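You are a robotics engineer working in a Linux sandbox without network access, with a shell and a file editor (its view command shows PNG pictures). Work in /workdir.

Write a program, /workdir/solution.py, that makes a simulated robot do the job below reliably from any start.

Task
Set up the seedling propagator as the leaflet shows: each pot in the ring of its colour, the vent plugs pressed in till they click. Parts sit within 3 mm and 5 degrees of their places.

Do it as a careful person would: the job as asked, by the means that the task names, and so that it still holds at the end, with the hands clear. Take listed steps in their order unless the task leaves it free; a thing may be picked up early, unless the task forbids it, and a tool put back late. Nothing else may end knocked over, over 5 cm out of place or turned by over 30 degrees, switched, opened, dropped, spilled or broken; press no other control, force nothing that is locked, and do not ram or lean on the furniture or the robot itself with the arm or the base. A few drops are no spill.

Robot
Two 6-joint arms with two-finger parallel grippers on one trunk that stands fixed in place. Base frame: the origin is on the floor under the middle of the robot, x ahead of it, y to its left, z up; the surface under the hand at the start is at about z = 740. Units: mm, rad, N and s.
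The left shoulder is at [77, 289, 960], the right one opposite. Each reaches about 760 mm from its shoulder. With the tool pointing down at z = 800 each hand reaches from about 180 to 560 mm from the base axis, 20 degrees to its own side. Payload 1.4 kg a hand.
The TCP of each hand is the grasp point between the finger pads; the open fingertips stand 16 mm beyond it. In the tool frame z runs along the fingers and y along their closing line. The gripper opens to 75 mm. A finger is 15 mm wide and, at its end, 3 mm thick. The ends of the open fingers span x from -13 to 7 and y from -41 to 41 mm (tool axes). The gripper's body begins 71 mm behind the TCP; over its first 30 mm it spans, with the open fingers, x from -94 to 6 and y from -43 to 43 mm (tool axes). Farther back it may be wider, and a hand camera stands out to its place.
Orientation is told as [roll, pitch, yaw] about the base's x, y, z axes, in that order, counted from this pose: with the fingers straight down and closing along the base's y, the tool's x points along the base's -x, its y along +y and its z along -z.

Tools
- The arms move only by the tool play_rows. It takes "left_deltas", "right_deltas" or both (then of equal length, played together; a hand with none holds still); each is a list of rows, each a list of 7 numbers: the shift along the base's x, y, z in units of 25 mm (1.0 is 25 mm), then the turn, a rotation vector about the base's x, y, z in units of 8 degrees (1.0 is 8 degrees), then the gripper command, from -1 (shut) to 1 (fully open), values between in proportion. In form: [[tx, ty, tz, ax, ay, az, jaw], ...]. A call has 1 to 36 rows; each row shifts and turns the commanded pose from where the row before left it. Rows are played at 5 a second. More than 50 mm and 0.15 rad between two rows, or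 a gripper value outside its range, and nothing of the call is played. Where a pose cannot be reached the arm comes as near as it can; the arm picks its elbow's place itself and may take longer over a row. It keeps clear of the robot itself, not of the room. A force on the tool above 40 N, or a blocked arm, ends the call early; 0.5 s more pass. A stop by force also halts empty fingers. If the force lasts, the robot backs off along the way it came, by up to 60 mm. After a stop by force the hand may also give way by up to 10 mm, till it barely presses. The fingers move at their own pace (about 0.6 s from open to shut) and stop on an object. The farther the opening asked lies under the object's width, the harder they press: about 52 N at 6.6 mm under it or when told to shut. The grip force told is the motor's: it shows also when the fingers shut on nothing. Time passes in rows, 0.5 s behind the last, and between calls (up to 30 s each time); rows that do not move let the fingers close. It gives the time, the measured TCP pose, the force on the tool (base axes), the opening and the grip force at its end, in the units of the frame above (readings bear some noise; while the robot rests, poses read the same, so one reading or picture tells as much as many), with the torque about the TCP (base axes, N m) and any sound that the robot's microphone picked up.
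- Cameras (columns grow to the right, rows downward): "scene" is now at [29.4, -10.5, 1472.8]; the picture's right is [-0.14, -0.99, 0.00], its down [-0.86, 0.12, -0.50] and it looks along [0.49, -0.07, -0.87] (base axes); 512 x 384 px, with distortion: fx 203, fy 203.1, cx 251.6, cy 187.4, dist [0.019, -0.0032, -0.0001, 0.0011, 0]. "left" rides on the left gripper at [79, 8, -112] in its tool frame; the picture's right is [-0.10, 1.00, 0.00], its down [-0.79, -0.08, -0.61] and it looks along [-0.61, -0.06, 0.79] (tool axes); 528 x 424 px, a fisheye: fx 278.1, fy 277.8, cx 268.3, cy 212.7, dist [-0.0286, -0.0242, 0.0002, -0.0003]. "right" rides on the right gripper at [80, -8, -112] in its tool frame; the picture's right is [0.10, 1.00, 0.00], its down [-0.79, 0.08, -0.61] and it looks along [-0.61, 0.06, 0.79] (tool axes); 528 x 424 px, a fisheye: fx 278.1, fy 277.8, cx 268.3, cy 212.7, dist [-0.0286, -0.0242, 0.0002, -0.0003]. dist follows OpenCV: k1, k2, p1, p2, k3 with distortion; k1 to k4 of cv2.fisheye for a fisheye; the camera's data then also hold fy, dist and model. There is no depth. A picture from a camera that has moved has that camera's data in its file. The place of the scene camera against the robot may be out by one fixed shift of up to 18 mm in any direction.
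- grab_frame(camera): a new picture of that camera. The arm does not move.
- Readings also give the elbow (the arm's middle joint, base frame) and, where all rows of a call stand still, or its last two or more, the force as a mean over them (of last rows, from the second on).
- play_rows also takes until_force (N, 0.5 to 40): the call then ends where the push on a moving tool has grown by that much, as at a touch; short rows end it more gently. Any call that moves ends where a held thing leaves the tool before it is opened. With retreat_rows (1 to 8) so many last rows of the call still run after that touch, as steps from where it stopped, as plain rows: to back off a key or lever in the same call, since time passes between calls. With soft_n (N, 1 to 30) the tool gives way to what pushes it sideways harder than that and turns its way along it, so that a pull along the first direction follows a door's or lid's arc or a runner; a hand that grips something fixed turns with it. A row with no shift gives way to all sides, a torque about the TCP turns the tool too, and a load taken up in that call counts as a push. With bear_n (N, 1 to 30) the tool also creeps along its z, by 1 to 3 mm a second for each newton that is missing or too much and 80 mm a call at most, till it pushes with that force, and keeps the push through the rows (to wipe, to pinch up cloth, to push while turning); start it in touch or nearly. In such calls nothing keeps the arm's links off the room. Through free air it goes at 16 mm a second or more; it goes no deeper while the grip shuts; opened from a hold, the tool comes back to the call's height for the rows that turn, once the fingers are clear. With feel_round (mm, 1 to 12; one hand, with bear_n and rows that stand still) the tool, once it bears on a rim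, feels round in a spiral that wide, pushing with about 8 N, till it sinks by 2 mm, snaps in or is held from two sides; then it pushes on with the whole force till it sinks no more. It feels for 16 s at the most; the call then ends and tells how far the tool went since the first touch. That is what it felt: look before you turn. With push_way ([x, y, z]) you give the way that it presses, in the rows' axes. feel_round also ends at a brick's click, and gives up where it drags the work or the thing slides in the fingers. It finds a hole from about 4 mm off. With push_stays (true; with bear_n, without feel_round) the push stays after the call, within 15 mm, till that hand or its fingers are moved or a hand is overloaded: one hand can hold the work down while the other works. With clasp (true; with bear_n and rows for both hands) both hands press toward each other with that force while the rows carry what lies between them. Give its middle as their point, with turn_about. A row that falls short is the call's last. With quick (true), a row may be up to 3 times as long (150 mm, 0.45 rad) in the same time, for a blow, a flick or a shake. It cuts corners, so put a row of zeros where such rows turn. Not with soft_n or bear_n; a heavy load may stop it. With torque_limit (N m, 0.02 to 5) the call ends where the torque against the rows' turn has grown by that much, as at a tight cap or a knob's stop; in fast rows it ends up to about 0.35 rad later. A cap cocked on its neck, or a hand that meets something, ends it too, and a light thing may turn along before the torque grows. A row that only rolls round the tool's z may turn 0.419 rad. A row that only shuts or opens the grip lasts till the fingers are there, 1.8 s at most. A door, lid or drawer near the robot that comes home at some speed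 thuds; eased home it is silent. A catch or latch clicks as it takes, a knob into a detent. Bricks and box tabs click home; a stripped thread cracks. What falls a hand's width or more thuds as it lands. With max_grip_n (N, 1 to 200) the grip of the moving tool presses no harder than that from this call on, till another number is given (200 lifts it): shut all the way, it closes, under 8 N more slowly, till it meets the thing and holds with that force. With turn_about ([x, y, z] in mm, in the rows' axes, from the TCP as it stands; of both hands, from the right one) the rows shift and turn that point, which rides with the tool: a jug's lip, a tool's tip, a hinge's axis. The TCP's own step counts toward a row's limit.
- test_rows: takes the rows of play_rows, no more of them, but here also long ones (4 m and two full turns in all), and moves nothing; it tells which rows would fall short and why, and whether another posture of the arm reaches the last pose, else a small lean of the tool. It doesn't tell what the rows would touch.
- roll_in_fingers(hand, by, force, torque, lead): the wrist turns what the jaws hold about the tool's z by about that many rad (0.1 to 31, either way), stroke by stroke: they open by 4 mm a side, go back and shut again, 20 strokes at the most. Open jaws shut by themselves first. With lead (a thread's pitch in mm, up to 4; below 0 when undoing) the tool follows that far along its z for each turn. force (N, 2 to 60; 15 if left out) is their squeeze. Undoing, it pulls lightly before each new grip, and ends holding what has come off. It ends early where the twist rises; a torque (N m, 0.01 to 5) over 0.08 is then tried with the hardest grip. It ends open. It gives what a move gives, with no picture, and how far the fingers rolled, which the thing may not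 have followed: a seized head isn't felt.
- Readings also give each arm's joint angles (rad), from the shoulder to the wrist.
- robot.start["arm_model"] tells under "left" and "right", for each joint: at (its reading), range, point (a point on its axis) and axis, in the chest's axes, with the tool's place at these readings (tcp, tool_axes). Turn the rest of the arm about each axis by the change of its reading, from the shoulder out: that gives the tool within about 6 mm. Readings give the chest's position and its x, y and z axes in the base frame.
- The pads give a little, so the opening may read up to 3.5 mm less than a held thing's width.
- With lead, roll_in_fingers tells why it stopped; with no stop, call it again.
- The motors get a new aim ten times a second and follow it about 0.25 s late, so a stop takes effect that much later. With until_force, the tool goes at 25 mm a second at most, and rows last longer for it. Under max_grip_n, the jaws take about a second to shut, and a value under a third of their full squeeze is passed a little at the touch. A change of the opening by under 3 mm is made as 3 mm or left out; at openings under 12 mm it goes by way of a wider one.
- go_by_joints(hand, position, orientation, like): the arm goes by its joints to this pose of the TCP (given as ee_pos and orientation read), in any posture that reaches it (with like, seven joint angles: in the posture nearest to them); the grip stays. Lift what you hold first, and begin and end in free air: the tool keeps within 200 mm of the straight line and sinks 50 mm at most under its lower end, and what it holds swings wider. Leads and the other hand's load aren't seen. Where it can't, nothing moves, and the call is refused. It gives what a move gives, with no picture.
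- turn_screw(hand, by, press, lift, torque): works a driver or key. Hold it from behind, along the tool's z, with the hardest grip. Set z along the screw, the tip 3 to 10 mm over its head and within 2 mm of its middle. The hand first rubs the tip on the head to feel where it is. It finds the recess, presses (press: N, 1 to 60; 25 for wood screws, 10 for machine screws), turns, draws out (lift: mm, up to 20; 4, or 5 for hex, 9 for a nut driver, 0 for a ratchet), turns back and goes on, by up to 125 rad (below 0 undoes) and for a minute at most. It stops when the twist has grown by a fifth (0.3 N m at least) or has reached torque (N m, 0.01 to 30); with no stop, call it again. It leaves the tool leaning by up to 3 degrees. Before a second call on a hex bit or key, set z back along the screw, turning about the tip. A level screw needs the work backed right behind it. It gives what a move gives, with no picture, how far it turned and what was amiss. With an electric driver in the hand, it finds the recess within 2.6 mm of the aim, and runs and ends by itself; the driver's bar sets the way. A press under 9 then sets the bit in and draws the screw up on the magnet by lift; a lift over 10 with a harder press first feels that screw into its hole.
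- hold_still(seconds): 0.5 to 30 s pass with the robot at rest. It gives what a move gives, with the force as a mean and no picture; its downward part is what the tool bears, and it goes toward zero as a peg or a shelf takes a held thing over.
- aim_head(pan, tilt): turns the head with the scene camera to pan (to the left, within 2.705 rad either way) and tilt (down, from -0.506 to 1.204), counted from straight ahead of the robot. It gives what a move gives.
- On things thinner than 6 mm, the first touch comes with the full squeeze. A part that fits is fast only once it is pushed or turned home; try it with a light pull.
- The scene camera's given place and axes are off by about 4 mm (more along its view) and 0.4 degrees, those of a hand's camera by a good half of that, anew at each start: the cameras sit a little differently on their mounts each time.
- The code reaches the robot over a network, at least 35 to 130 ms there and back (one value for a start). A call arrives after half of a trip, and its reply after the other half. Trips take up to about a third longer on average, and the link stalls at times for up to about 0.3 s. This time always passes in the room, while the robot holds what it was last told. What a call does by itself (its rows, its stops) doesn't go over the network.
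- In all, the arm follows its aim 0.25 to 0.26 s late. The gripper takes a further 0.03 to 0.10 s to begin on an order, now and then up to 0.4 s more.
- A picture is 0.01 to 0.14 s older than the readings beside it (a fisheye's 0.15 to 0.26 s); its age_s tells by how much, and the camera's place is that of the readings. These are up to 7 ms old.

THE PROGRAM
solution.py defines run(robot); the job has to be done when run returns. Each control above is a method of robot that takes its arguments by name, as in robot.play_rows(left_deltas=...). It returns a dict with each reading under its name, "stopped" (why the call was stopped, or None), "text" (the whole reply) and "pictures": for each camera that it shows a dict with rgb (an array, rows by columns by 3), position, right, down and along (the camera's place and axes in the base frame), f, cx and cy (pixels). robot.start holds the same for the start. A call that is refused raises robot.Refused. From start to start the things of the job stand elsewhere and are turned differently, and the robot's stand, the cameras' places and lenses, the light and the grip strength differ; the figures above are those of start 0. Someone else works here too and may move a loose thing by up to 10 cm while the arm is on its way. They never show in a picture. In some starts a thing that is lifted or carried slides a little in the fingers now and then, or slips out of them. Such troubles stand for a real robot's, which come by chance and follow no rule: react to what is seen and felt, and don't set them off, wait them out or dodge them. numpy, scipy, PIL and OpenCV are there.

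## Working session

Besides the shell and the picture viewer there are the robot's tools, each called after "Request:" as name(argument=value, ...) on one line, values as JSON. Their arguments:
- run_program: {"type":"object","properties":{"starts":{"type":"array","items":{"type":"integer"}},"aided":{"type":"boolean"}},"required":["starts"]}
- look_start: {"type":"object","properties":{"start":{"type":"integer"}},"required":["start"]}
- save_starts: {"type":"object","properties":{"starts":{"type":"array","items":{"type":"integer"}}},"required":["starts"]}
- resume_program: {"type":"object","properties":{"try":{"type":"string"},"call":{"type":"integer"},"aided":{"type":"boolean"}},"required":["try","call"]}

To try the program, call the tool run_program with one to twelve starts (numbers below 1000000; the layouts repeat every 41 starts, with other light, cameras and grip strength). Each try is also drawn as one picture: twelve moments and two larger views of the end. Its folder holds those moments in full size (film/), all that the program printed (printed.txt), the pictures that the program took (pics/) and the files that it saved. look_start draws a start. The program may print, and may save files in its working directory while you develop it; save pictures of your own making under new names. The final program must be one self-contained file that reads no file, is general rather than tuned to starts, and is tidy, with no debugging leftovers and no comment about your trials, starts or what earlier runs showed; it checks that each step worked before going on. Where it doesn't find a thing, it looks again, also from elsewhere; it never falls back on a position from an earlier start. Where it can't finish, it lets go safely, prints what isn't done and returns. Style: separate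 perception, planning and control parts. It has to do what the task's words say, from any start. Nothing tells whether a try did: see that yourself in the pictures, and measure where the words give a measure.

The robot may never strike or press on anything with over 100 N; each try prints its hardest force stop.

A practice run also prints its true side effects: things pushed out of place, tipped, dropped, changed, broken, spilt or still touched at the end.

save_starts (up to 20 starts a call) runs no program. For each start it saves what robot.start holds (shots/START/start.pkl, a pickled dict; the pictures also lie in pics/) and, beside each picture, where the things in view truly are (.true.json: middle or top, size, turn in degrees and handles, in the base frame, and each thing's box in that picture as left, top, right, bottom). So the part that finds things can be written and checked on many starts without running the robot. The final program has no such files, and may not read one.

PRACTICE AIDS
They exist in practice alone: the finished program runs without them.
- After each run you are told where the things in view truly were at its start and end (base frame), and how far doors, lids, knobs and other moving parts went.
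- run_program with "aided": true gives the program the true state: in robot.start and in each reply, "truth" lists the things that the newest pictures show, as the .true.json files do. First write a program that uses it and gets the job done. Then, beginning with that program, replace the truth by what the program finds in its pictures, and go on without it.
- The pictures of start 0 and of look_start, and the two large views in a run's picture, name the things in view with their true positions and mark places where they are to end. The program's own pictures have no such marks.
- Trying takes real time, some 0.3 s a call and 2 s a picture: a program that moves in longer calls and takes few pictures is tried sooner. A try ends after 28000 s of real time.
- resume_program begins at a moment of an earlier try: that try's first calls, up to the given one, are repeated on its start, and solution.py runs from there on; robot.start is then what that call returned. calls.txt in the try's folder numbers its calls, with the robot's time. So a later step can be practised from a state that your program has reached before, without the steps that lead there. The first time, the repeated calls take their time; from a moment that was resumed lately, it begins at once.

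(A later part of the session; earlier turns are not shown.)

Request:
run_program(starts=[70,69,86,83,84,88,90,93,95,96,97,99], aided=true)

```text
start 70: the program ran to its end; ended at 668 s after 410 calls; force stops 0; side effects: none; picture: runs/034_start70/film.png
truly, at the start (base frame, mm): green water tray middle [454.0, -189.0, 757.0], turned -38.0 degrees; grey pot rack middle [509.0, -485.0, 762.0], turned -146.0 degrees; clear dome middle [523.0, 80.0, 790.0], turned 17.0 degrees; orange seedling pot middle [202.0, -539.0, 774.0], turned 172.0 degrees; white seedling pot middle [357.0, -512.0, 773.0], turned 4.0 degrees; blue seedling pot middle [253.0, -401.0, 774.0], turned -121.0 degrees; yellow seedling pot middle [465.0, -343.0, 773.0], turned 176.0 degrees; black gauge tube middle [303.0, -146.0, 762.0], turned 173.0 degrees; orange float middle [336.0, -49.0, 773.0], turned 57.0 degrees; red vent plug middle [293.0, -266.0, 750.0], turned -146.0 degrees; red vent plug middle [291.0, 165.0, 750.0], turned 115.0 degrees; sealed seedling dish middle [295.0, 270.0, 748.0], turned 90.0 degrees; moss brick middle [415.0, 270.0, 748.0], turned -2.0 degrees; white seedling box right front ear middle [267.0, 363.0, 741.0], turned to -0.0 degrees (shut 90.0, open 0.0); white seedling box right side middle [356.0, 363.0, 741.0], turned to 0.0 degrees (shut 90.0, open 0.0); white seedling box right back ear middle [443.0, 363.0, 741.0], turned to 0.0 degrees (shut 90.0, open 0.0)
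truly, at the end (base frame, mm): green water tray middle [454.0, -189.0, 757.0], turned -38.0 degrees; grey pot rack middle [454.0, -189.0, 766.0], turned -38.0 degrees; clear dome middle [455.0, -188.0, 816.0], turned -38.0 degrees; orange seedling pot middle [394.0, -176.0, 778.0], turned -108.0 degrees; white seedling pot middle [482.0, -245.0, 777.0], turned 55.0 degrees; blue seedling pot middle [428.0, -133.0, 778.0], turned 6.0 degrees; yellow seedling pot middle [515.0, -201.0, 777.0], turned -162.0 degrees; black gauge tube middle [456.0, -189.0, 766.0], turned 170.0 degrees; orange float middle [455.0, -189.0, 781.0], turned 19.0 degrees; red vent plug middle [411.0, -155.0, 848.0], turned -50.0 degrees; red vent plug middle [498.0, -222.0, 848.0], turned 63.0 degrees; white seedling box inner wall middle [222.0, 470.0, 741.0], turned to 0.0 degrees (shut 90.0, open 0.0); white seedling box wall top middle [245.0, 470.0, 741.0], turned to -0.0 degrees (shut 90.0, open 0.0); white seedling box front wall middle [269.0, 470.0, 741.0], turned to -0.0 degrees (shut 90.0, open 0.0); white seedling box right front ear middle [267.0, 363.0, 741.0], turned to -0.0 degrees (shut 90.0, open 0.0); white seedling box middle [356.0, 470.0, 741.0], turned -90.0 degrees
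truly, parts that move: white seedling box right front ear turns from 90 (shut) to 0 (open) degrees: -0 at the start, -0 to -0 on the way, -0 at the end; white seedling box right side turns from 90 (shut) to 0 (open) degrees: 0 at the start, 0 to 0 on the way, 0 at the end; white seedling box right back ear turns from 90 (shut) to 0 (open) degrees: 0 at the start, 0 to 0 on the way, 0 at the end; white seedling box inner wall turns from 90 (shut) to 0 (open) degrees: 0 at the start, 0 to 0 on the way, 0 at the end; white seedling box wall top turns from 90 (shut) to 0 (open) degrees: -0 at the start, -0 to -0 on the way, -0 at the end; white seedling box front wall turns from 90 (shut) to 0 (open) degrees: -0 at the start, -0 to -0 on the way, -0 at the end; white seedling box back wall turns from 90 (shut) to 0 (open) degrees: -0 at the start, -0 to -0 on the way, -0 at the end; white seedling box right lid wing turns from 90 (shut) to 0 (open) degrees: 0 at the start, 0 to 0 on the way, 0 at the end
The propagator is set up.

start 69: the program ran to its end; ended at 870 s after 567 calls; force stops 0; side effects: none; picture: runs/034_start69/film.png
truly, at the start (base frame, mm): green water tray middle [439.0, -165.0, 757.0], turned 36.0 degrees; grey pot rack middle [547.0, -388.0, 762.0], turned 171.0 degrees; clear dome middle [451.0, 131.0, 790.0], turned 155.0 degrees; orange seedling pot middle [244.0, -411.0, 774.0], turned -173.0 degrees; white seedling pot middle [256.0, -322.0, 773.0], turned 122.0 degrees; blue seedling pot middle [211.0, -221.0, 774.0], turned 64.0 degrees; yellow seedling pot middle [333.0, -407.0, 773.0], turned -74.0 degrees; black gauge tube middle [197.0, -73.0, 762.0], turned -95.0 degrees; orange float middle [195.0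, -14.0, 773.0], turned 60.0 degrees; red vent plug middle [272.0, -136.0, 750.0], turned 19.0 degrees; red vent plug middle [305.0, 18.0, 750.0], turned 13.0 degrees; sealed seedling dish middle [295.0, 370.0, 748.0], turned 90.0 degrees; moss brick middle [415.0, 370.0, 748.0], turned -2.0 degrees
truly, at the end (base frame, mm): green water tray middle [439.0, -165.0, 757.0], turned 36.0 degrees; grey pot rack middle [441.0, -165.0, 766.0], turned 36.0 degrees; clear dome middle [439.0, -165.0, 816.0], turned -144.0 degrees; orange seedling pot middle [413.0, -219.0, 778.0], turned 118.0 degrees; white seedling pot middle [503.0, -154.0, 777.0], turned 172.0 degrees; blue seedling pot middle [380.0, -178.0, 778.0], turned 145.0 degrees; yellow seedling pot middle [471.0, -110.0, 777.0], turned 24.0 degrees; black gauge tube middle [442.0, -166.0, 766.0], turned 162.0 degrees; orange float middle [443.0, -166.0, 781.0], turned -24.0 degrees; red vent plug middle [395.0, -198.0, 848.0], turned -65.0 degrees; red vent plug middle [484.0, -133.0, 848.0], turned -26.0 degrees; white seedling box right front ear middle [267.0, 463.0, 741.0], turned to -0.0 degrees (shut 90.0, open 0.0); sealed seedling dish middle [295.0, 370.0, 748.0], turned 90.0 degrees; white seedling box right side middle [356.0, 463.0, 741.0], turned to 0.0 degrees (shut 90.0, open 0.0); white seedling box inner wall middle [222.0, 570.0, 741.0], turned to 0.0 degrees (shut 90.0, open 0.0); white seedling box wall top middle [245.0, 570.0, 741.0], turned to -0.0 degrees (shut 90.0, open 0.0)
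truly, parts that move: white seedling box right front ear turns from 90 (shut) to 0 (open) degrees: -0 at the start, -0 to -0 on the way, -0 at the end; white seedling box right side turns from 90 (shut) to 0 (open) degrees: 0 at the start, 0 to 0 on the way, 0 at the end; white seedling box inner wall turns from 90 (shut) to 0 (open) degrees: 0 at the start, 0 to 0 on the way, 0 at the end; white seedling box wall top turns from 90 (shut) to 0 (open) degrees: -0 at the start, -0 to -0 on the way, -0 at the end; white seedling box right back ear turns from 90 (shut) to 0 (open) degrees: 0 at the start, 0 to 0 on the way, 0 at the end; white seedling box right lid wing turns from 90 (shut) to 0 (open) degrees: 0 at the start, 0 to 0 on the way, 0 at the end
Trying again: the dome does not show in the hand.
The propagator is set up.

start 86: the program ran to its end; ended at 756 s after 470 calls; force stops 0; side effects: none; picture: runs/034_start86/film.png
truly, at the start (base frame, mm): green water tray middle [358.0, -118.0, 757.0], turned 102.0 degrees; grey pot rack middle [516.0, -341.0, 762.0], turned 86.0 degrees; clear dome middle [363.0, 228.0, 790.0], turned 164.0 degrees; orange seedling pot middle [267.0, -289.0, 774.0], turned 12.0 degrees; white seedling pot middle [514.0, -168.0, 773.0], turned 109.0 degrees; blue seedling pot middle [278.0, -400.0, 774.0], turned -71.0 degrees; yellow seedling pot middle [413.0, -305.0, 773.0], turned 78.0 degrees; black gauge tube middle [201.0, -56.0, 762.0], turned -128.0 degrees; orange float middle [239.0, 87.0, 773.0], turned 119.0 degrees; red vent plug middle [423.0, 85.0, 750.0], turned -171.0 degrees; red vent plug middle [508.0, -66.0, 750.0], turned 0.0 degrees; sealed seedling dish middle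 [295.0, 370.0, 748.0], turned 90.0 degrees; moss brick middle [415.0, 370.0, 748.0], turned -2.0 degrees; propagator leaflet middle [687.0, 8.0, 873.0], turned -97.0 degrees
truly, at the end (base frame, mm): green water tray middle [358.0, -117.0, 757.0], turned 101.0 degrees; grey pot rack middle [358.0, -117.0, 766.0], turned 101.0 degrees; clear dome middle [358.0, -118.0, 816.0], turned 101.0 degrees; orange seedling pot middle [397.0, -165.0, 778.0], turned -52.0 degrees; white seedling pot middle [375.0, -55.0, 777.0], turned 60.0 degrees; blue seedling pot middle [343.0, -175.0, 778.0], turned -16.0 degrees; yellow seedling pot middle [322.0, -66.0, 777.0], turned 118.0 degrees; black gauge tube middle [359.0, -116.0, 766.0], turned -135.0 degrees; orange float middle [358.0, -116.0, 781.0], turned 40.0 degrees; red vent plug middle [347.0, -64.0, 848.0], turned -176.0 degrees; red vent plug middle [369.0, -172.0, 848.0], turned -33.0 degrees; white seedling box right front ear middle [267.0, 463.0, 741.0], turned to -0.0 degrees (shut 90.0, open 0.0); sealed seedling dish middle [295.0, 370.0, 748.0], turned 90.0 degrees; white seedling box right side middle [356.0, 463.0, 741.0], turned to 0.0 degrees (shut 90.0, open 0.0); white seedling box inner wall middle [222.0, 570.0, 741.0], turned to 0.0 degrees (shut 90.0, open 0.0); white seedling box wall top middle [245.0, 570.0, 741.0], turned to -0.0 degrees (shut 90.0, open 0.0)
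truly, parts that move: white seedling box right front ear turns from 90 (shut) to 0 (open) degrees: -0 at the start, -0 to -0 on the way, -0 at the end; white seedling box right side turns from 90 (shut) to 0 (open) degrees: 0 at the start, 0 to 0 on the way, 0 at the end; white seedling box inner wall turns from 90 (shut) to 0 (open) degrees: 0 at the start, 0 to 0 on the way, 0 at the end; white seedling box wall top turns from 90 (shut) to 0 (open) degrees: -0 at the start, -0 to -0 on the way, -0 at the end; white seedling box right back ear turns from 90 (shut) to 0 (open) degrees: 0 at the start, 0 to 0 on the way, 0 at the end; white seedling box right lid wing turns from 90 (shut) to 0 (open) degrees: 0 at the start, 0 to 0 on the way, 0 at the end
Trying again: the left arm was stopped (the held thing left the tool).
The propagator is set up.

start 83: the program ran to its end; ended at 842 s after 520 calls; force stops 0; side effects: none; picture: runs/034_start83/film.png
truly, at the start (base frame, mm): green water tray middle [525.0, -190.0, 757.0], turned -90.0 degrees; grey pot rack middle [619.0, -465.0, 762.0], turned -104.0 degrees; clear dome middle [637.0, 87.0, 790.0], turned 12.0 degrees; orange seedling pot middle [681.0, -240.0, 774.0], turned 50.0 degrees; white seedling pot middle [372.0, -227.0, 773.0], turned -69.0 degrees; blue seedling pot middle [490.0, -406.0, 774.0], turned 135.0 degrees; yellow seedling pot middle [653.0, -153.0, 773.0], turned 172.0 degrees; black gauge tube middle [415.0, -301.0, 762.0], turned -142.0 degrees; orange float middle [363.0, -133.0, 773.0], turned 81.0 degrees; red vent plug middle [360.0, -76.0, 750.0], turned 11.0 degrees; red vent plug middle [423.0, 76.0, 750.0], turned 33.0 degrees; sealed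 seedling dish middle [445.0, 270.0, 748.0], turned 90.0 degrees; white seedling box right front ear middle [417.0, 363.0, 741.0], turned to -0.0 degrees (shut 90.0, open 0.0); moss brick middle [565.0, 270.0, 748.0], turned -2.0 degrees; white seedling box right side middle [506.0, 363.0, 741.0], turned to 0.0 degrees (shut 90.0, open 0.0)
truly, at the end (base frame, mm): green water tray middle [524.0, -190.0, 757.0], turned -90.0 degrees; grey pot rack middle [525.0, -191.0, 766.0], turned -90.0 degrees; clear dome middle [524.0, -191.0, 816.0], turned 90.0 degrees; orange seedling pot middle [499.0, -134.0, 778.0], turned 34.0 degrees; white seedling pot middle [500.0, -247.0, 777.0], turned -83.0 degrees; blue seedling pot middle [551.0, -134.0, 778.0], turned -165.0 degrees; yellow seedling pot middle [553.0, -247.0, 777.0], turned 171.0 degrees; black gauge tube middle [525.0, -190.0, 766.0], turned -150.0 degrees; orange float middle [524.0, -190.0, 781.0], turned 66.0 degrees; red vent plug middle [524.0, -136.0, 848.0], turned -19.0 degrees; red vent plug middle [524.0, -246.0, 848.0], turned -12.0 degrees; white seedling box inner wall middle [372.0, 470.0, 741.0], turned to 0.0 degrees (shut 90.0, open 0.0); white seedling box wall top middle [395.0, 470.0, 741.0], turned to -0.0 degrees (shut 90.0, open 0.0); white seedling box front wall middle [419.0, 470.0, 741.0], turned to -0.0 degrees (shut 90.0, open 0.0); white seedling box right front ear middle [417.0, 363.0, 741.0], turned to -0.0 degrees (shut 90.0, open 0.0); white seedling box left front ear middle [417.0, 577.0, 741.0], turned to -0.0 degrees (shut 90.0, open 0.0)
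truly, parts that move: white seedling box right front ear turns from 90 (shut) to 0 (open) degrees: -0 at the start, -0 to -0 on the way, -0 at the end; white seedling box right side turns from 90 (shut) to 0 (open) degrees: 0 at the start, 0 to 0 on the way, 0 at the end; white seedling box inner wall turns from 90 (shut) to 0 (open) degrees: 0 at the start, 0 to 0 on the way, 0 at the end; white seedling box wall top turns from 90 (shut) to 0 (open) degrees: -0 at the start, -0 to -0 on the way, -0 at the end; white seedling box front wall turns from 90 (shut) to 0 (open) degrees: -0 at the start, -0 to -0 on the way, -0 at the end; white seedling box left front ear turns from 90 (shut) to 0 (open) degrees: -0 at the start, -0 to -0 on the way, -0 at the end; white seedling box right back ear turns from 90 (shut) to 0 (open) degrees: 0 at the start, 0 to 0 on the way, 0 at the end; white seedling box right lid wing turns from 90 (shut) to 0 (open) degrees: 0 at the start, 0 to 0 on the way, 0 at the end
The propagator is set up.

start 84: the program ran to its end; ended at 723 s after 472 calls; force stops 0; side effects: none; picture: runs/034_start84/film.png
truly, at the start (base frame, mm): green water tray middle [507.0, -182.0, 757.0], turned 174.0 degrees; grey pot rack middle [634.0, -429.0, 762.0], turned -82.0 degrees; clear dome middle [506.0, 85.0, 790.0], turned -22.0 degrees; orange seedling pot middle [410.0, -322.0, 774.0], turned -123.0 degrees; white seedling pot middle [427.0, -434.0, 773.0], turned -92.0 degrees; blue seedling pot middle [409.0, -511.0, 774.0], turned -66.0 degrees; yellow seedling pot middle [305.0, -512.0, 773.0], turned 18.0 degrees; black gauge tube middle [296.0, -316.0, 762.0], turned 15.0 degrees; orange float middle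 [256.0, -91.0, 773.0], turned 65.0 degrees; red vent plug middle [333.0, -251.0, 750.0], turned 15.0 degrees; red vent plug middle [264.0, -14.0, 750.0], turned 95.0 degrees; sealed seedling dish middle [345.0, 270.0, 748.0], turned 90.0 degrees; moss brick middle [465.0, 270.0, 748.0], turned -2.0 degrees; white seedling box right front ear middle [317.0, 363.0, 741.0], turned to -0.0 degrees (shut 90.0, open 0.0)
truly, at the end (base frame, mm): green water tray middle [507.0, -182.0, 757.0], turned 174.0 degrees; grey pot rack middle [507.0, -182.0, 766.0], turned -6.0 degrees; clear dome middle [506.0, -183.0, 816.0], turned -6.0 degrees; orange seedling pot middle [450.0, -202.0, 778.0], turned -40.0 degrees; white seedling pot middle [561.0, -215.0, 777.0], turned 8.0 degrees; blue seedling pot middle [455.0, -149.0, 778.0], turned 18.0 degrees; yellow seedling pot middle [567.0, -160.0, 777.0], turned 102.0 degrees; black gauge tube middle [508.0, -183.0, 766.0], turned 134.0 degrees; orange float middle [508.0, -183.0, 781.0], turned 44.0 degrees; red vent plug middle [561.0, -189.0, 848.0], turned -65.0 degrees; red vent plug middle [451.0, -177.0, 848.0], turned 59.0 degrees; white seedling box inner wall middle [272.0, 470.0, 741.0], turned to 0.0 degrees (shut 90.0, open 0.0); white seedling box wall top middle [295.0, 470.0, 741.0], turned to -0.0 degrees (shut 90.0, open 0.0); white seedling box front wall middle [319.0, 470.0, 741.0], turned to -0.0 degrees (shut 90.0, open 0.0); white seedling box right front ear middle [317.0, 363.0, 741.0], turned to -0.0 degrees (shut 90.0, open 0.0); sealed seedling dish middle [345.0, 270.0, 748.0], turned 90.0 degrees
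truly, parts that move: white seedling box right front ear turns from 90 (shut) to 0 (open) degrees: -0 at the start, -0 to -0 on the way, -0 at the end; white seedling box inner wall turns from 90 (shut) to 0 (open) degrees: 0 at the start, 0 to 0 on the way, 0 at the end; white seedling box wall top turns from 90 (shut) to 0 (open) degrees: -0 at the start, -0 to -0 on the way, -0 at the end; white seedling box front wall turns from 90 (shut) to 0 (open) degrees: -0 at the start, -0 to -0 on the way, -0 at the end; white seedling box left front ear turns from 90 (shut) to 0 (open) degrees: -0 at the start, -0 to -0 on the way, -0 at the end; white seedling box right side turns from 90 (shut) to 0 (open) degrees: 0 at the start, 0 to 0 on the way, 0 at the end; white seedling box right back ear turns from 90 (shut) to 0 (open) degrees: 0 at the start, 0 to 0 on the way, 0 at the end; white seedling box back wall turns from 90 (shut) to 0 (open) degrees: -0 at the start, -0 to -0 on the way, -0 at the end
Trying again: the fingers missed the orange pot.
The propagator is set up.

start 88: the program ran to its end; ended at 828 s after 524 calls; force stops 0; side effects: none; picture: runs/034_start88/film.png
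truly, at the start (base frame, mm): green water tray middle [532.0, -111.0, 757.0], turned 149.0 degrees; grey pot rack middle [626.0, -439.0, 762.0], turned -177.0 degrees; clear dome middle [591.0, 134.0, 790.0], turned 92.0 degrees; orange seedling pot middle [386.0, -313.0, 774.0], turned -73.0 degrees; white seedling pot middle [457.0, -308.0, 773.0], turned 98.0 degrees; blue seedling pot middle [304.0, -176.0, 774.0], turned 174.0 degrees; yellow seedling pot middle [463.0, -387.0, 773.0], turned 57.0 degrees; black gauge tube middle [348.0, 13.0, 762.0], turned 14.0 degrees; orange float middle [271.0, 2.0, 773.0], turned 63.0 degrees; red vent plug middle [331.0, 113.0, 750.0], turned -22.0 degrees; red vent plug middle [310.0, 177.0, 750.0], turned 174.0 degrees; sealed seedling dish middle [345.0, 320.0, 748.0], turned 90.0 degrees; moss brick middle [465.0, 320.0, 748.0], turned -2.0 degrees; white seedling box right front ear middle [317.0, 413.0, 741.0], turned to -0.0 degrees (shut 90.0, open 0.0); white seedling box right side middle [406.0, 413.0, 741.0], turned to 0.0 degrees (shut 90.0, open 0.0); white seedling box right back ear middle [493.0, 413.0, 741.0], turned to 0.0 degrees (shut 90.0, open 0.0)
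truly, at the end (base frame, mm): green water tray middle [463.0, -86.0, 757.0], turned -149.0 degrees; grey pot rack middle [462.0, -87.0, 766.0], turned -150.0 degrees; clear dome middle [463.0, -86.0, 816.0], turned 30.0 degrees; orange seedling pot middle [497.0, -34.0, 778.0], turned -72.0 degrees; white seedling pot middle [400.0, -91.0, 777.0], turned 173.0 degrees; blue seedling pot middle [525.0, -80.0, 778.0], turned 84.0 degrees; yellow seedling pot middle [425.0, -138.0, 777.0], turned 42.0 degrees; black gauge tube middle [462.0, -86.0, 766.0], turned -71.0 degrees; orange float middle [463.0, -86.0, 781.0], turned 36.0 degrees; red vent plug middle [416.0, -114.0, 848.0], turned -67.0 degrees; red vent plug middle [511.0, -58.0, 848.0], turned 145.0 degrees; white seedling box right front ear middle [317.0, 413.0, 741.0], turned to -0.0 degrees (shut 90.0, open 0.0); white seedling box inner wall middle [272.0, 520.0, 741.0], turned to 0.0 degrees (shut 90.0, open 0.0); white seedling box wall top middle [295.0, 520.0, 741.0], turned to -0.0 degrees (shut 90.0, open 0.0); white seedling box front wall middle [319.0, 520.0, 741.0], turned to -0.0 degrees (shut 90.0, open 0.0); sealed seedling dish middle [345.0, 320.0, 748.0], turned 90.0 degrees
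truly, parts that move: white seedling box right front ear turns from 90 (shut) to 0 (open) degrees: -0 at the start, -0 to -0 on the way, -0 at the end; white seedling box right side turns from 90 (shut) to 0 (open) degrees: 0 at the start, 0 to 0 on the way, 0 at the end; white seedling box right back ear turns from 90 (shut) to 0 (open) degrees: 0 at the start, 0 to 0 on the way, 0 at the end; white seedling box inner wall turns from 90 (shut) to 0 (open) degrees: 0 at the start, 0 to 0 on the way, 0 at the end; white seedling box wall top turns from 90 (shut) to 0 (open) degrees: -0 at the start, -0 to -0 on the way, -0 at the end; white seedling box front wall turns from 90 (shut) to 0 (open) degrees: -0 at the start, -0 to -0 on the way, -0 at the end; white seedling box right lid wing turns from 90 (shut) to 0 (open) degrees: 0 at the start, 0 to 0 on the way, 0 at the end
Trying again: the left arm was stopped (the held thing left the tool).
The propagator is set up.

start 90: the program ran to its end; ended at 916 s after 560 calls; force stops 0; side effects: none; picture: runs/034_start90/film.png
truly, at the start (base frame, mm): green water tray middle [590.0, -141.0, 757.0], turned 170.0 degrees; grey pot rack middle [668.0, -388.0, 762.0], turned -100.0 degrees; clear dome middle [676.0, 107.0, 790.0], turned 95.0 degrees; orange seedling pot middle [429.0, -443.0, 774.0], turned -31.0 degrees; white seedling pot middle [435.0, -373.0, 773.0], turned -86.0 degrees; blue seedling pot middle [419.0, -153.0, 774.0], turned 171.0 degrees; yellow seedling pot middle [537.0, -397.0, 773.0], turned -102.0 degrees; black gauge tube middle [370.0, 124.0, 762.0], turned -91.0 degrees; orange float middle [440.0, 3.0, 773.0], turned 87.0 degrees; red vent plug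 middle [514.0, -2.0, 750.0], turned -180.0 degrees; red vent plug middle [448.0, 189.0, 750.0], turned 48.0 degrees; sealed seedling dish middle [445.0, 320.0, 748.0], turned 90.0 degrees
truly, at the end (base frame, mm): green water tray middle [546.0, -157.0, 757.0], turned 105.0 degrees; grey pot rack middle [548.0, -157.0, 766.0], turned -75.0 degrees; clear dome middle [547.0, -157.0, 816.0], turned 105.0 degrees; orange seedling pot middle [508.0, -111.0, 778.0], turned 59.0 degrees; white seedling pot middle [538.0, -219.0, 777.0], turned -11.0 degrees; blue seedling pot middle [560.0, -96.0, 778.0], turned 99.0 degrees; yellow seedling pot middle [590.0, -204.0, 777.0], turned -72.0 degrees; black gauge tube middle [549.0, -156.0, 766.0], turned -134.0 degrees; red vent plug middle [561.0, -211.0, 848.0], turned 165.0 degrees; red vent plug middle [532.0, -104.0, 848.0], turned 48.0 degrees; white seedling box inner wall middle [372.0, 520.0, 741.0], turned to 0.0 degrees (shut 90.0, open 0.0); white seedling box right front ear middle [417.0, 413.0, 741.0], turned to -0.0 degrees (shut 90.0, open 0.0); white seedling box wall top middle [395.0, 520.0, 741.0], turned to -0.0 degrees (shut 90.0, open 0.0); white seedling box front wall middle [419.0, 520.0, 741.0], turned to -0.0 degrees (shut 90.0, open 0.0); sealed seedling dish middle [445.0, 320.0, 748.0], turned 90.0 degrees; white seedling box left front ear middle [417.0, 627.0, 741.0], turned to -0.0 degrees (shut 90.0, open 0.0)
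truly, parts that move: white seedling box inner wall turns from 90 (shut) to 0 (open) degrees: 0 at the start, 0 to 0 on the way, 0 at the end; white seedling box right front ear turns from 90 (shut) to 0 (open) degrees: -0 at the start, -0 to -0 on the way, -0 at the end; white seedling box wall top turns from 90 (shut) to 0 (open) degrees: -0 at the start, -0 to -0 on the way, -0 at the end; white seedling box front wall turns from 90 (shut) to 0 (open) degrees: -0 at the start, -0 to -0 on the way, -0 at the end; white seedling box right side turns from 90 (shut) to 0 (open) degrees: 0 at the start, 0 to 0 on the way, 0 at the end; white seedling box right back ear turns from 90 (shut) to 0 (open) degrees: 0 at the start, 0 to 0 on the way, 0 at the end; white seedling box right lid wing turns from 90 (shut) to 0 (open) degrees: 0 at the start, 0 to 0 on the way, 0 at the end; white seedling box left front ear turns from 90 (shut) to 0 (open) degrees: -0 at the start, -0 to -0 on the way, -0 at the end
Trying again: the blue pot is not where it was.
The propagator is set up.

start 93: the program ran to its end; ended at 897 s after 589 calls; force stops 0; side effects: none; picture: runs/034_start93/film.png
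truly, at the start (base frame, mm): green water tray middle [356.0, -50.0, 757.0], turned -98.0 degrees; grey pot rack middle [519.0, -300.0, 762.0], turned 79.0 degrees; clear dome middle [412.0, 202.0, 790.0], turned -152.0 degrees; orange seedling pot middle [496.0, -10.0, 774.0], turned -53.0 degrees; white seedling pot middle [322.0, -306.0, 773.0], turned 144.0 degrees; blue seedling pot middle [236.0, -248.0, 774.0], turned -68.0 degrees; yellow seedling pot middle [229.0, -155.0, 773.0], turned 35.0 degrees; black gauge tube middle [230.0, 226.0, 762.0], turned -10.0 degrees; orange float middle [272.0, 114.0, 773.0], turned 87.0 degrees; red vent plug middle [219.0, 73.0, 750.0], turned 63.0 degrees; red vent plug middle [228.0, 298.0, 750.0], turned -137.0 degrees; sealed seedling dish middle [295.0, 420.0, 748.0], turned 90.0 degrees; moss brick middle [415.0, 420.0, 748.0], turned -2.0 degrees; white seedling box right front ear middle [267.0, 513.0, 741.0], turned to -0.0 degrees (shut 90.0, open 0.0); white seedling box right side middle [356.0, 513.0, 741.0], turned to 0.0 degrees (shut 90.0, open 0.0); propagator leaflet middle [723.0, -49.0, 873.0], turned -86.0 degrees
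truly, at the end (base frame, mm): green water tray middle [357.0, -50.0, 757.0], turned -99.0 degrees; grey pot rack middle [357.0, -51.0, 766.0], turned 82.0 degrees; clear dome middle [357.0, -50.0, 816.0], turned -99.0 degrees; orange seedling pot middle [376.0, -111.0, 778.0], turned -62.0 degrees; white seedling pot middle [390.0, 0.0, 777.0], turned -180.0 degrees; blue seedling pot middle [324.0, -103.0, 778.0], turned 14.0 degrees; yellow seedling pot middle [338.0, 8.0, 777.0], turned 131.0 degrees; black gauge tube middle [356.0, -51.0, 766.0], turned 25.0 degrees; orange float middle [356.0, -51.0, 781.0], turned 78.0 degrees; red vent plug middle [349.0, -105.0, 848.0], turned -36.0 degrees; red vent plug middle [366.0, 4.0, 848.0], turned -54.0 degrees; sealed seedling dish middle [295.0, 420.0, 748.0], turned 90.0 degrees; white seedling box right front ear middle [267.0, 513.0, 741.0], turned to -0.0 degrees (shut 90.0, open 0.0); white seedling box right side middle [356.0, 513.0, 741.0], turned to 0.0 degrees (shut 90.0, open 0.0); moss brick middle [415.0, 420.0, 748.0], turned -2.0 degrees; white seedling box inner wall middle [221.0, 620.0, 741.0], turned to 0.0 degrees (shut 90.0, open 0.0)
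truly, parts that move: white seedling box right front ear turns from 90 (shut) to 0 (open) degrees: -0 at the start, -0 to -0 on the way, -0 at the end; white seedling box right side turns from 90 (shut) to 0 (open) degrees: 0 at the start, 0 to 0 on the way, 0 at the end; white seedling box inner wall turns from 90 (shut) to 0 (open) degrees: 0 at the start, 0 to 0 on the way, 0 at the end; white seedling box right back ear turns from 90 (shut) to 0 (open) degrees: 0 at the start, 0 to 0 on the way, 0 at the end; white seedling box right lid wing turns from 90 (shut) to 0 (open) degrees: 0 at the start, 0 to 0 on the way, 0 at the end
Trying again: the rack does not go in.
The propagator is set up.

start 95: the program ran to its end; ended at 980 s after 574 calls; force stops 0; side effects: none; picture: runs/034_start95/film.png
truly, at the start (base frame, mm): green water tray middle [469.0, -133.0, 757.0], turned -145.0 degrees; grey pot rack middle [700.0, -217.0, 762.0], turned -106.0 degrees; clear dome middle [624.0, 114.0, 790.0], turned 11.0 degrees; orange seedling pot middle [394.0, -462.0, 774.0], turned -4.0 degrees; white seedling pot middle [738.0, -369.0, 773.0], turned -36.0 degrees; blue seedling pot middle [460.0, -324.0, 774.0], turned -12.0 degrees; yellow seedling pot middle [559.0, -341.0, 773.0], turned 32.0 degrees; black gauge tube middle [407.0, 163.0, 762.0], turned 4.0 degrees; orange float middle [386.0, 34.0, 773.0], turned 74.0 degrees; red vent plug middle [456.0, 142.0, 750.0], turned 51.0 degrees; red vent plug middle [629.0, 2.0, 750.0], turned -148.0 degrees; white seedling box right front ear middle [417.0, 413.0, 741.0], turned to -0.0 degrees (shut 90.0, open 0.0); white seedling box inner wall middle [372.0, 520.0, 741.0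], turned to 0.0 degrees (shut 90.0, open 0.0); white seedling box wall top middle [395.0, 520.0, 741.0], turned to -0.0 degrees (shut 90.0, open 0.0); white seedling box front wall middle [419.0, 520.0, 741.0], turned to -0.0 degrees (shut 90.0, open 0.0); sealed seedling dish middle [445.0, 320.0, 748.0], turned 90.0 degrees
truly, at the end (base frame, mm): green water tray middle [469.0, -133.0, 757.0], turned -145.0 degrees; grey pot rack middle [469.0, -132.0, 766.0], turned -145.0 degrees; clear dome middle [469.0, -133.0, 816.0], turned 35.0 degrees; orange seedling pot middle [500.0, -77.0, 778.0], turned 62.0 degrees; white seedling pot middle [408.0, -143.0, 777.0], turned -47.0 degrees; blue seedling pot middle [531.0, -123.0, 778.0], turned -37.0 degrees; yellow seedling pot middle [440.0, -186.0, 777.0], turned 22.0 degrees; black gauge tube middle [470.0, -132.0, 766.0], turned -81.0 degrees; orange float middle [471.0, -132.0, 781.0], turned 35.0 degrees; red vent plug middle [424.0, -165.0, 848.0], turned 82.0 degrees; red vent plug middle [514.0, -102.0, 848.0], turned -144.0 degrees; white seedling box inner wall middle [372.0, 520.0, 741.0], turned to 0.0 degrees (shut 90.0, open 0.0); white seedling box wall top middle [395.0, 520.0, 741.0], turned to -0.0 degrees (shut 90.0, open 0.0); white seedling box right front ear middle [417.0, 413.0, 741.0], turned to -0.0 degrees (shut 90.0, open 0.0); white seedling box front wall middle [419.0, 520.0, 741.0], turned to -0.0 degrees (shut 90.0, open 0.0); sealed seedling dish middle [445.0, 320.0, 748.0], turned 90.0 degrees
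truly, parts that move: white seedling box right front ear turns from 90 (shut) to 0 (open) degrees: -0 at the start, -0 to -0 on the way, -0 at the end; white seedling box inner wall turns from 90 (shut) to 0 (open) degrees: 0 at the start, 0 to 0 on the way, 0 at the end; white seedling box wall top turns from 90 (shut) to 0 (open) degrees: -0 at the start, -0 to -0 on the way, -0 at the end; white seedling box front wall turns from 90 (shut) to 0 (open) degrees: -0 at the start, -0 to -0 on the way, -0 at the end; white seedling box right side turns from 90 (shut) to 0 (open) degrees: 0 at the start, 0 to 0 on the way, 0 at the end; white seedling box right back ear turns from 90 (shut) to 0 (open) degrees: 0 at the start, 0 to 0 on the way, 0 at the end; white seedling box left front ear turns from 90 (shut) to 0 (open) degrees: -0 at the start, -0 to -0 on the way, -0 at the end; white seedling box back wall turns from 90 (shut) to 0 (open) degrees: -0 at the start, -0 to -0 on the way, -0 at the end
Trying again: the white pot is not where it was.
Trying again: the white pot is not where it was.
Trying again: the white pot is not where it was.
Trying again: the plug is not where it was.
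The propagator is set up.

start 96: the program ran to its end; ended at 912 s after 621 calls; force stops 0; side effects: none; picture: runs/034_start96/film.png
truly, at the start (base frame, mm): green water tray middle [575.0, 30.0, 757.0], turned -172.0 degrees; grey pot rack middle [733.0, -265.0, 762.0], turned -91.0 degrees; clear dome middle [572.0, 245.0, 790.0], turned 134.0 degrees; orange seedling pot middle [345.0, -355.0, 774.0], turned -119.0 degrees; white seedling pot middle [451.0, -339.0, 773.0], turned -3.0 degrees; blue seedling pot middle [420.0, -22.0, 774.0], turned 1.0 degrees; yellow seedling pot middle [422.0, -184.0, 773.0], turned 133.0 degrees; black gauge tube middle [407.0, 87.0, 762.0], turned -77.0 degrees; orange float middle [343.0, 57.0, 773.0], turned 75.0 degrees; red vent plug middle [408.0, 192.0, 750.0], turned 24.0 degrees; red vent plug middle [354.0, -94.0, 750.0], turned -59.0 degrees; sealed seedling dish middle [395.0, 420.0, 748.0], turned 90.0 degrees; white seedling box right front ear middle [367.0, 513.0, 741.0], turned to -0.0 degrees (shut 90.0, open 0.0); white seedling box inner wall middle [322.0, 620.0, 741.0], turned to 0.0 degrees (shut 90.0, open 0.0); white seedling box wall top middle [345.0, 620.0, 741.0], turned to -0.0 degrees (shut 90.0, open 0.0); white seedling box right side middle [456.0, 513.0, 741.0], turned to 0.0 degrees (shut 90.0, open 0.0)
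truly, at the end (base frame, mm): green water tray middle [536.0, -141.0, 757.0], turned 120.0 degrees; grey pot rack middle [537.0, -139.0, 766.0], turned -60.0 degrees; clear dome middle [538.0, -141.0, 816.0], turned 120.0 degrees; orange seedling pot middle [486.0, -103.0, 778.0], turned -59.0 degrees; white seedling pot middle [544.0, -201.0, 777.0], turned 12.0 degrees; blue seedling pot middle [534.0, -77.0, 778.0], turned -44.0 degrees; yellow seedling pot middle [590.0, -174.0, 777.0], turned 118.0 degrees; black gauge tube middle [538.0, -139.0, 766.0], turned -103.0 degrees; orange float middle [538.0, -139.0, 781.0], turned 31.0 degrees; red vent plug middle [565.0, -188.0, 848.0], turned -20.0 degrees; red vent plug middle [510.0, -93.0, 848.0], turned -102.0 degrees; sealed seedling dish middle [395.0, 420.0, 748.0], turned 90.0 degrees; white seedling box right front ear middle [367.0, 513.0, 741.0], turned to -0.0 degrees (shut 90.0, open 0.0); white seedling box inner wall middle [322.0, 620.0, 741.0], turned to 0.0 degrees (shut 90.0, open 0.0); white seedling box wall top middle [345.0, 620.0, 741.0], turned to -0.0 degrees (shut 90.0, open 0.0); white seedling box front wall middle [369.0, 620.0, 741.0], turned to -0.0 degrees (shut 90.0, open 0.0)
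truly, parts that move: white seedling box right front ear turns from 90 (shut) to 0 (open) degrees: -0 at the start, -0 to -0 on the way, -0 at the end; white seedling box inner wall turns from 90 (shut) to 0 (open) degrees: 0 at the start, 0 to 0 on the way, 0 at the end; white seedling box wall top turns from 90 (shut) to 0 (open) degrees: -0 at the start, -0 to -0 on the way, -0 at the end; white seedling box right side turns from 90 (shut) to 0 (open) degrees: 0 at the start, 0 to 0 on the way, 0 at the end; white seedling box front wall turns from 90 (shut) to 0 (open) degrees: -0 at the start, -0 to -0 on the way, -0 at the end; white seedling box right back ear turns from 90 (shut) to 0 (open) degrees: 0 at the start, 0 to 0 on the way, 0 at the end; white seedling box right lid wing turns from 90 (shut) to 0 (open) degrees: 0 at the start, 0 to 0 on the way, 0 at the end
The propagator is set up.

start 97: the program ran to its end; ended at 796 s after 498 calls; force stops 0; side effects: none; picture: runs/034_start97/film.png
truly, at the start (base frame, mm): green water tray middle [621.0, 53.0, 757.0], turned -172.0 degrees; grey pot rack middle [676.0, -250.0, 762.0], turned -10.0 degrees; clear dome middle [543.0, 348.0, 790.0], turned -4.0 degrees; orange seedling pot middle [655.0, -122.0, 774.0], turned -66.0 degrees; white seedling pot middle [460.0, -107.0, 773.0], turned 105.0 degrees; blue seedling pot middle [521.0, -293.0, 774.0], turned -121.0 degrees; yellow seedling pot middle [427.0, 59.0, 773.0], turned 53.0 degrees; black gauge tube middle [407.0, 137.0, 762.0], turned -39.0 degrees; orange float middle [420.0, 181.0, 773.0], turned 122.0 degrees; red vent plug middle [396.0, -5.0, 750.0], turned -152.0 degrees; red vent plug middle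 [673.0, 198.0, 750.0], turned -179.0 degrees; sealed seedling dish middle [495.0, 470.0, 748.0], turned 90.0 degrees; orange seal ring middle [575.0, -675.0, 742.0], turned 90.0 degrees; moss brick middle [615.0, 470.0, 748.0], turned -2.0 degrees; white seedling box right front ear middle [467.0, 563.0, 741.0], turned to -0.0 degrees (shut 90.0, open 0.0)
truly, at the end (base frame, mm): green water tray middle [551.0, 74.0, 757.0], turned -105.0 degrees; grey pot rack middle [551.0, 74.0, 766.0], turned 74.0 degrees; clear dome middle [552.0, 74.0, 816.0], turned -105.0 degrees; orange seedling pot middle [562.0, 13.0, 778.0], turned -52.0 degrees; white seedling pot middle [595.0, 121.0, 777.0], turned 134.0 degrees; blue seedling pot middle [510.0, 29.0, 778.0], turned -122.0 degrees; yellow seedling pot middle [542.0, 135.0, 777.0], turned 67.0 degrees; black gauge tube middle [553.0, 74.0, 766.0], turned 14.0 degrees; orange float middle [553.0, 74.0, 781.0], turned 107.0 degrees; red vent plug middle [567.0, 127.0, 848.0], turned -138.0 degrees; red vent plug middle [538.0, 21.0, 848.0], turned -179.0 degrees; sealed seedling dish middle [495.0, 470.0, 748.0], turned 90.0 degrees; white seedling box right front ear middle [467.0, 563.0, 741.0], turned to -0.0 degrees (shut 90.0, open 0.0); white seedling box inner wall middle [422.0, 670.0, 741.0], turned to 0.0 degrees (shut 90.0, open 0.0); white seedling box wall top middle [445.0, 670.0, 741.0], turned to -0.0 degrees (shut 90.0, open 0.0); white seedling box front wall middle [469.0, 670.0, 741.0], turned to -0.0 degrees (shut 90.0, open 0.0)
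truly, parts that move: white seedling box right front ear turns from 90 (shut) to 0 (open) degrees: -0 at the start, -0 to -0 on the way, -0 at the end; white seedling box inner wall turns from 90 (shut) to 0 (open) degrees: 0 at the start, 0 to 0 on the way, 0 at the end; white seedling box wall top turns from 90 (shut) to 0 (open) degrees: -0 at the start, -0 to -0 on the way, -0 at the end; white seedling box front wall turns from 90 (shut) to 0 (open) degrees: -0 at the start, -0 to -0 on the way, -0 at the end; white seedling box right side turns from 90 (shut) to 0 (open) degrees: 0 at the start, 0 to 0 on the way, 0 at the end; white seedling box right back ear turns from 90 (shut) to 0 (open) degrees: 0 at the start, 0 to 0 on the way, 0 at the end; white seedling box right lid wing turns from 90 (shut) to 0 (open) degrees: 0 at the start, 0 to 0 on the way, 0 at the end
The propagator is set up.

start 99: the program ran to its end; ended at 925 s after 540 calls; force stops 0; side effects: none; picture: runs/034_start99/film.png
truly, at the start (base frame, mm): green water tray middle [601.0, 8.0, 757.0], turned -94.0 degrees; grey pot rack middle [489.0, -468.0, 762.0], turned 114.0 degrees; clear dome middle [447.0, 164.0, 790.0], turned 87.0 degrees; orange seedling pot middle [326.0, -286.0, 774.0], turned 172.0 degrees; white seedling pot middle [506.0, -177.0, 773.0], turned -54.0 degrees; blue seedling pot middle [347.0, -441.0, 774.0], turned -26.0 degrees; yellow seedling pot middle [395.0, -293.0, 773.0], turned -94.0 degrees; black gauge tube middle [474.0, -94.0, 762.0], turned -84.0 degrees; orange float middle [434.0, -78.0, 773.0], turned 126.0 degrees; red vent plug middle [349.0, 72.0, 750.0], turned -8.0 degrees; red vent plug middle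 [296.0, 151.0, 750.0], turned 133.0 degrees; sealed seedling dish middle [345.0, 320.0, 748.0], turned 90.0 degrees; moss brick middle [465.0, 320.0, 748.0], turned -2.0 degrees; white seedling box right front ear middle [317.0, 413.0, 741.0], turned to -0.0 degrees (shut 90.0, open 0.0); white seedling box right side middle [406.0, 413.0, 741.0], turned to 0.0 degrees (shut 90.0, open 0.0); white seedling box right back ear middle [493.0, 413.0, 741.0], turned to 0.0 degrees (shut 90.0, open 0.0)
truly, at the end (base frame, mm): green water tray middle [602.0, 8.0, 757.0], turned -94.0 degrees; grey pot rack middle [602.0, 9.0, 766.0], turned 86.0 degrees; clear dome middle [603.0, 9.0, 816.0], turned 86.0 degrees; orange seedling pot middle [627.0, -47.0, 778.0], turned 152.0 degrees; white seedling pot middle [635.0, 64.0, 777.0], turned -73.0 degrees; blue seedling pot middle [573.0, -44.0, 778.0], turned 30.0 degrees; yellow seedling pot middle [580.0, 68.0, 777.0], turned -9.0 degrees; black gauge tube middle [603.0, 8.0, 766.0], turned -65.0 degrees; orange float middle [604.0, 8.0, 781.0], turned 136.0 degrees; red vent plug middle [607.0, 63.0, 848.0], turned 18.0 degrees; red vent plug middle [599.0, -46.0, 848.0], turned 84.0 degrees; white seedling box right front ear middle [317.0, 413.0, 741.0], turned to -0.0 degrees (shut 90.0, open 0.0); white seedling box inner wall middle [271.0, 520.0, 741.0], turned to 0.0 degrees (shut 90.0, open 0.0); white seedling box wall top middle [295.0, 520.0, 741.0], turned to -0.0 degrees (shut 90.0, open 0.0); white seedling box front wall middle [319.0, 520.0, 741.0], turned to -0.0 degrees (shut 90.0, open 0.0); sealed seedling dish middle [345.0, 320.0, 748.0], turned 90.0 degrees
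truly, parts that move: white seedling box right front ear turns from 90 (shut) to 0 (open) degrees: -0 at the start, -0 to -0 on the way, -0 at the end; white seedling box right side turns from 90 (shut) to 0 (open) degrees: 0 at the start, 0 to 0 on the way, 0 at the end; white seedling box right back ear turns from 90 (shut) to 0 (open) degrees: 0 at the start, 0 to 0 on the way, 0 at the end; white seedling box inner wall turns from 90 (shut) to 0 (open) degrees: 0 at the start, 0 to 0 on the way, 0 at the end; white seedling box wall top turns from 90 (shut) to 0 (open) degrees: -0 at the start, -0 to -0 on the way, -0 at the end; white seedling box front wall turns from 90 (shut) to 0 (open) degrees: -0 at the start, -0 to -0 on the way, -0 at the end; white seedling box right lid wing turns from 90 (shut) to 0 (open) degrees: 0 at the start, 0 to 0 on the way, 0 at the end
Trying again: the white pot cannot be put down as it is held.
The propagator is set up.
```

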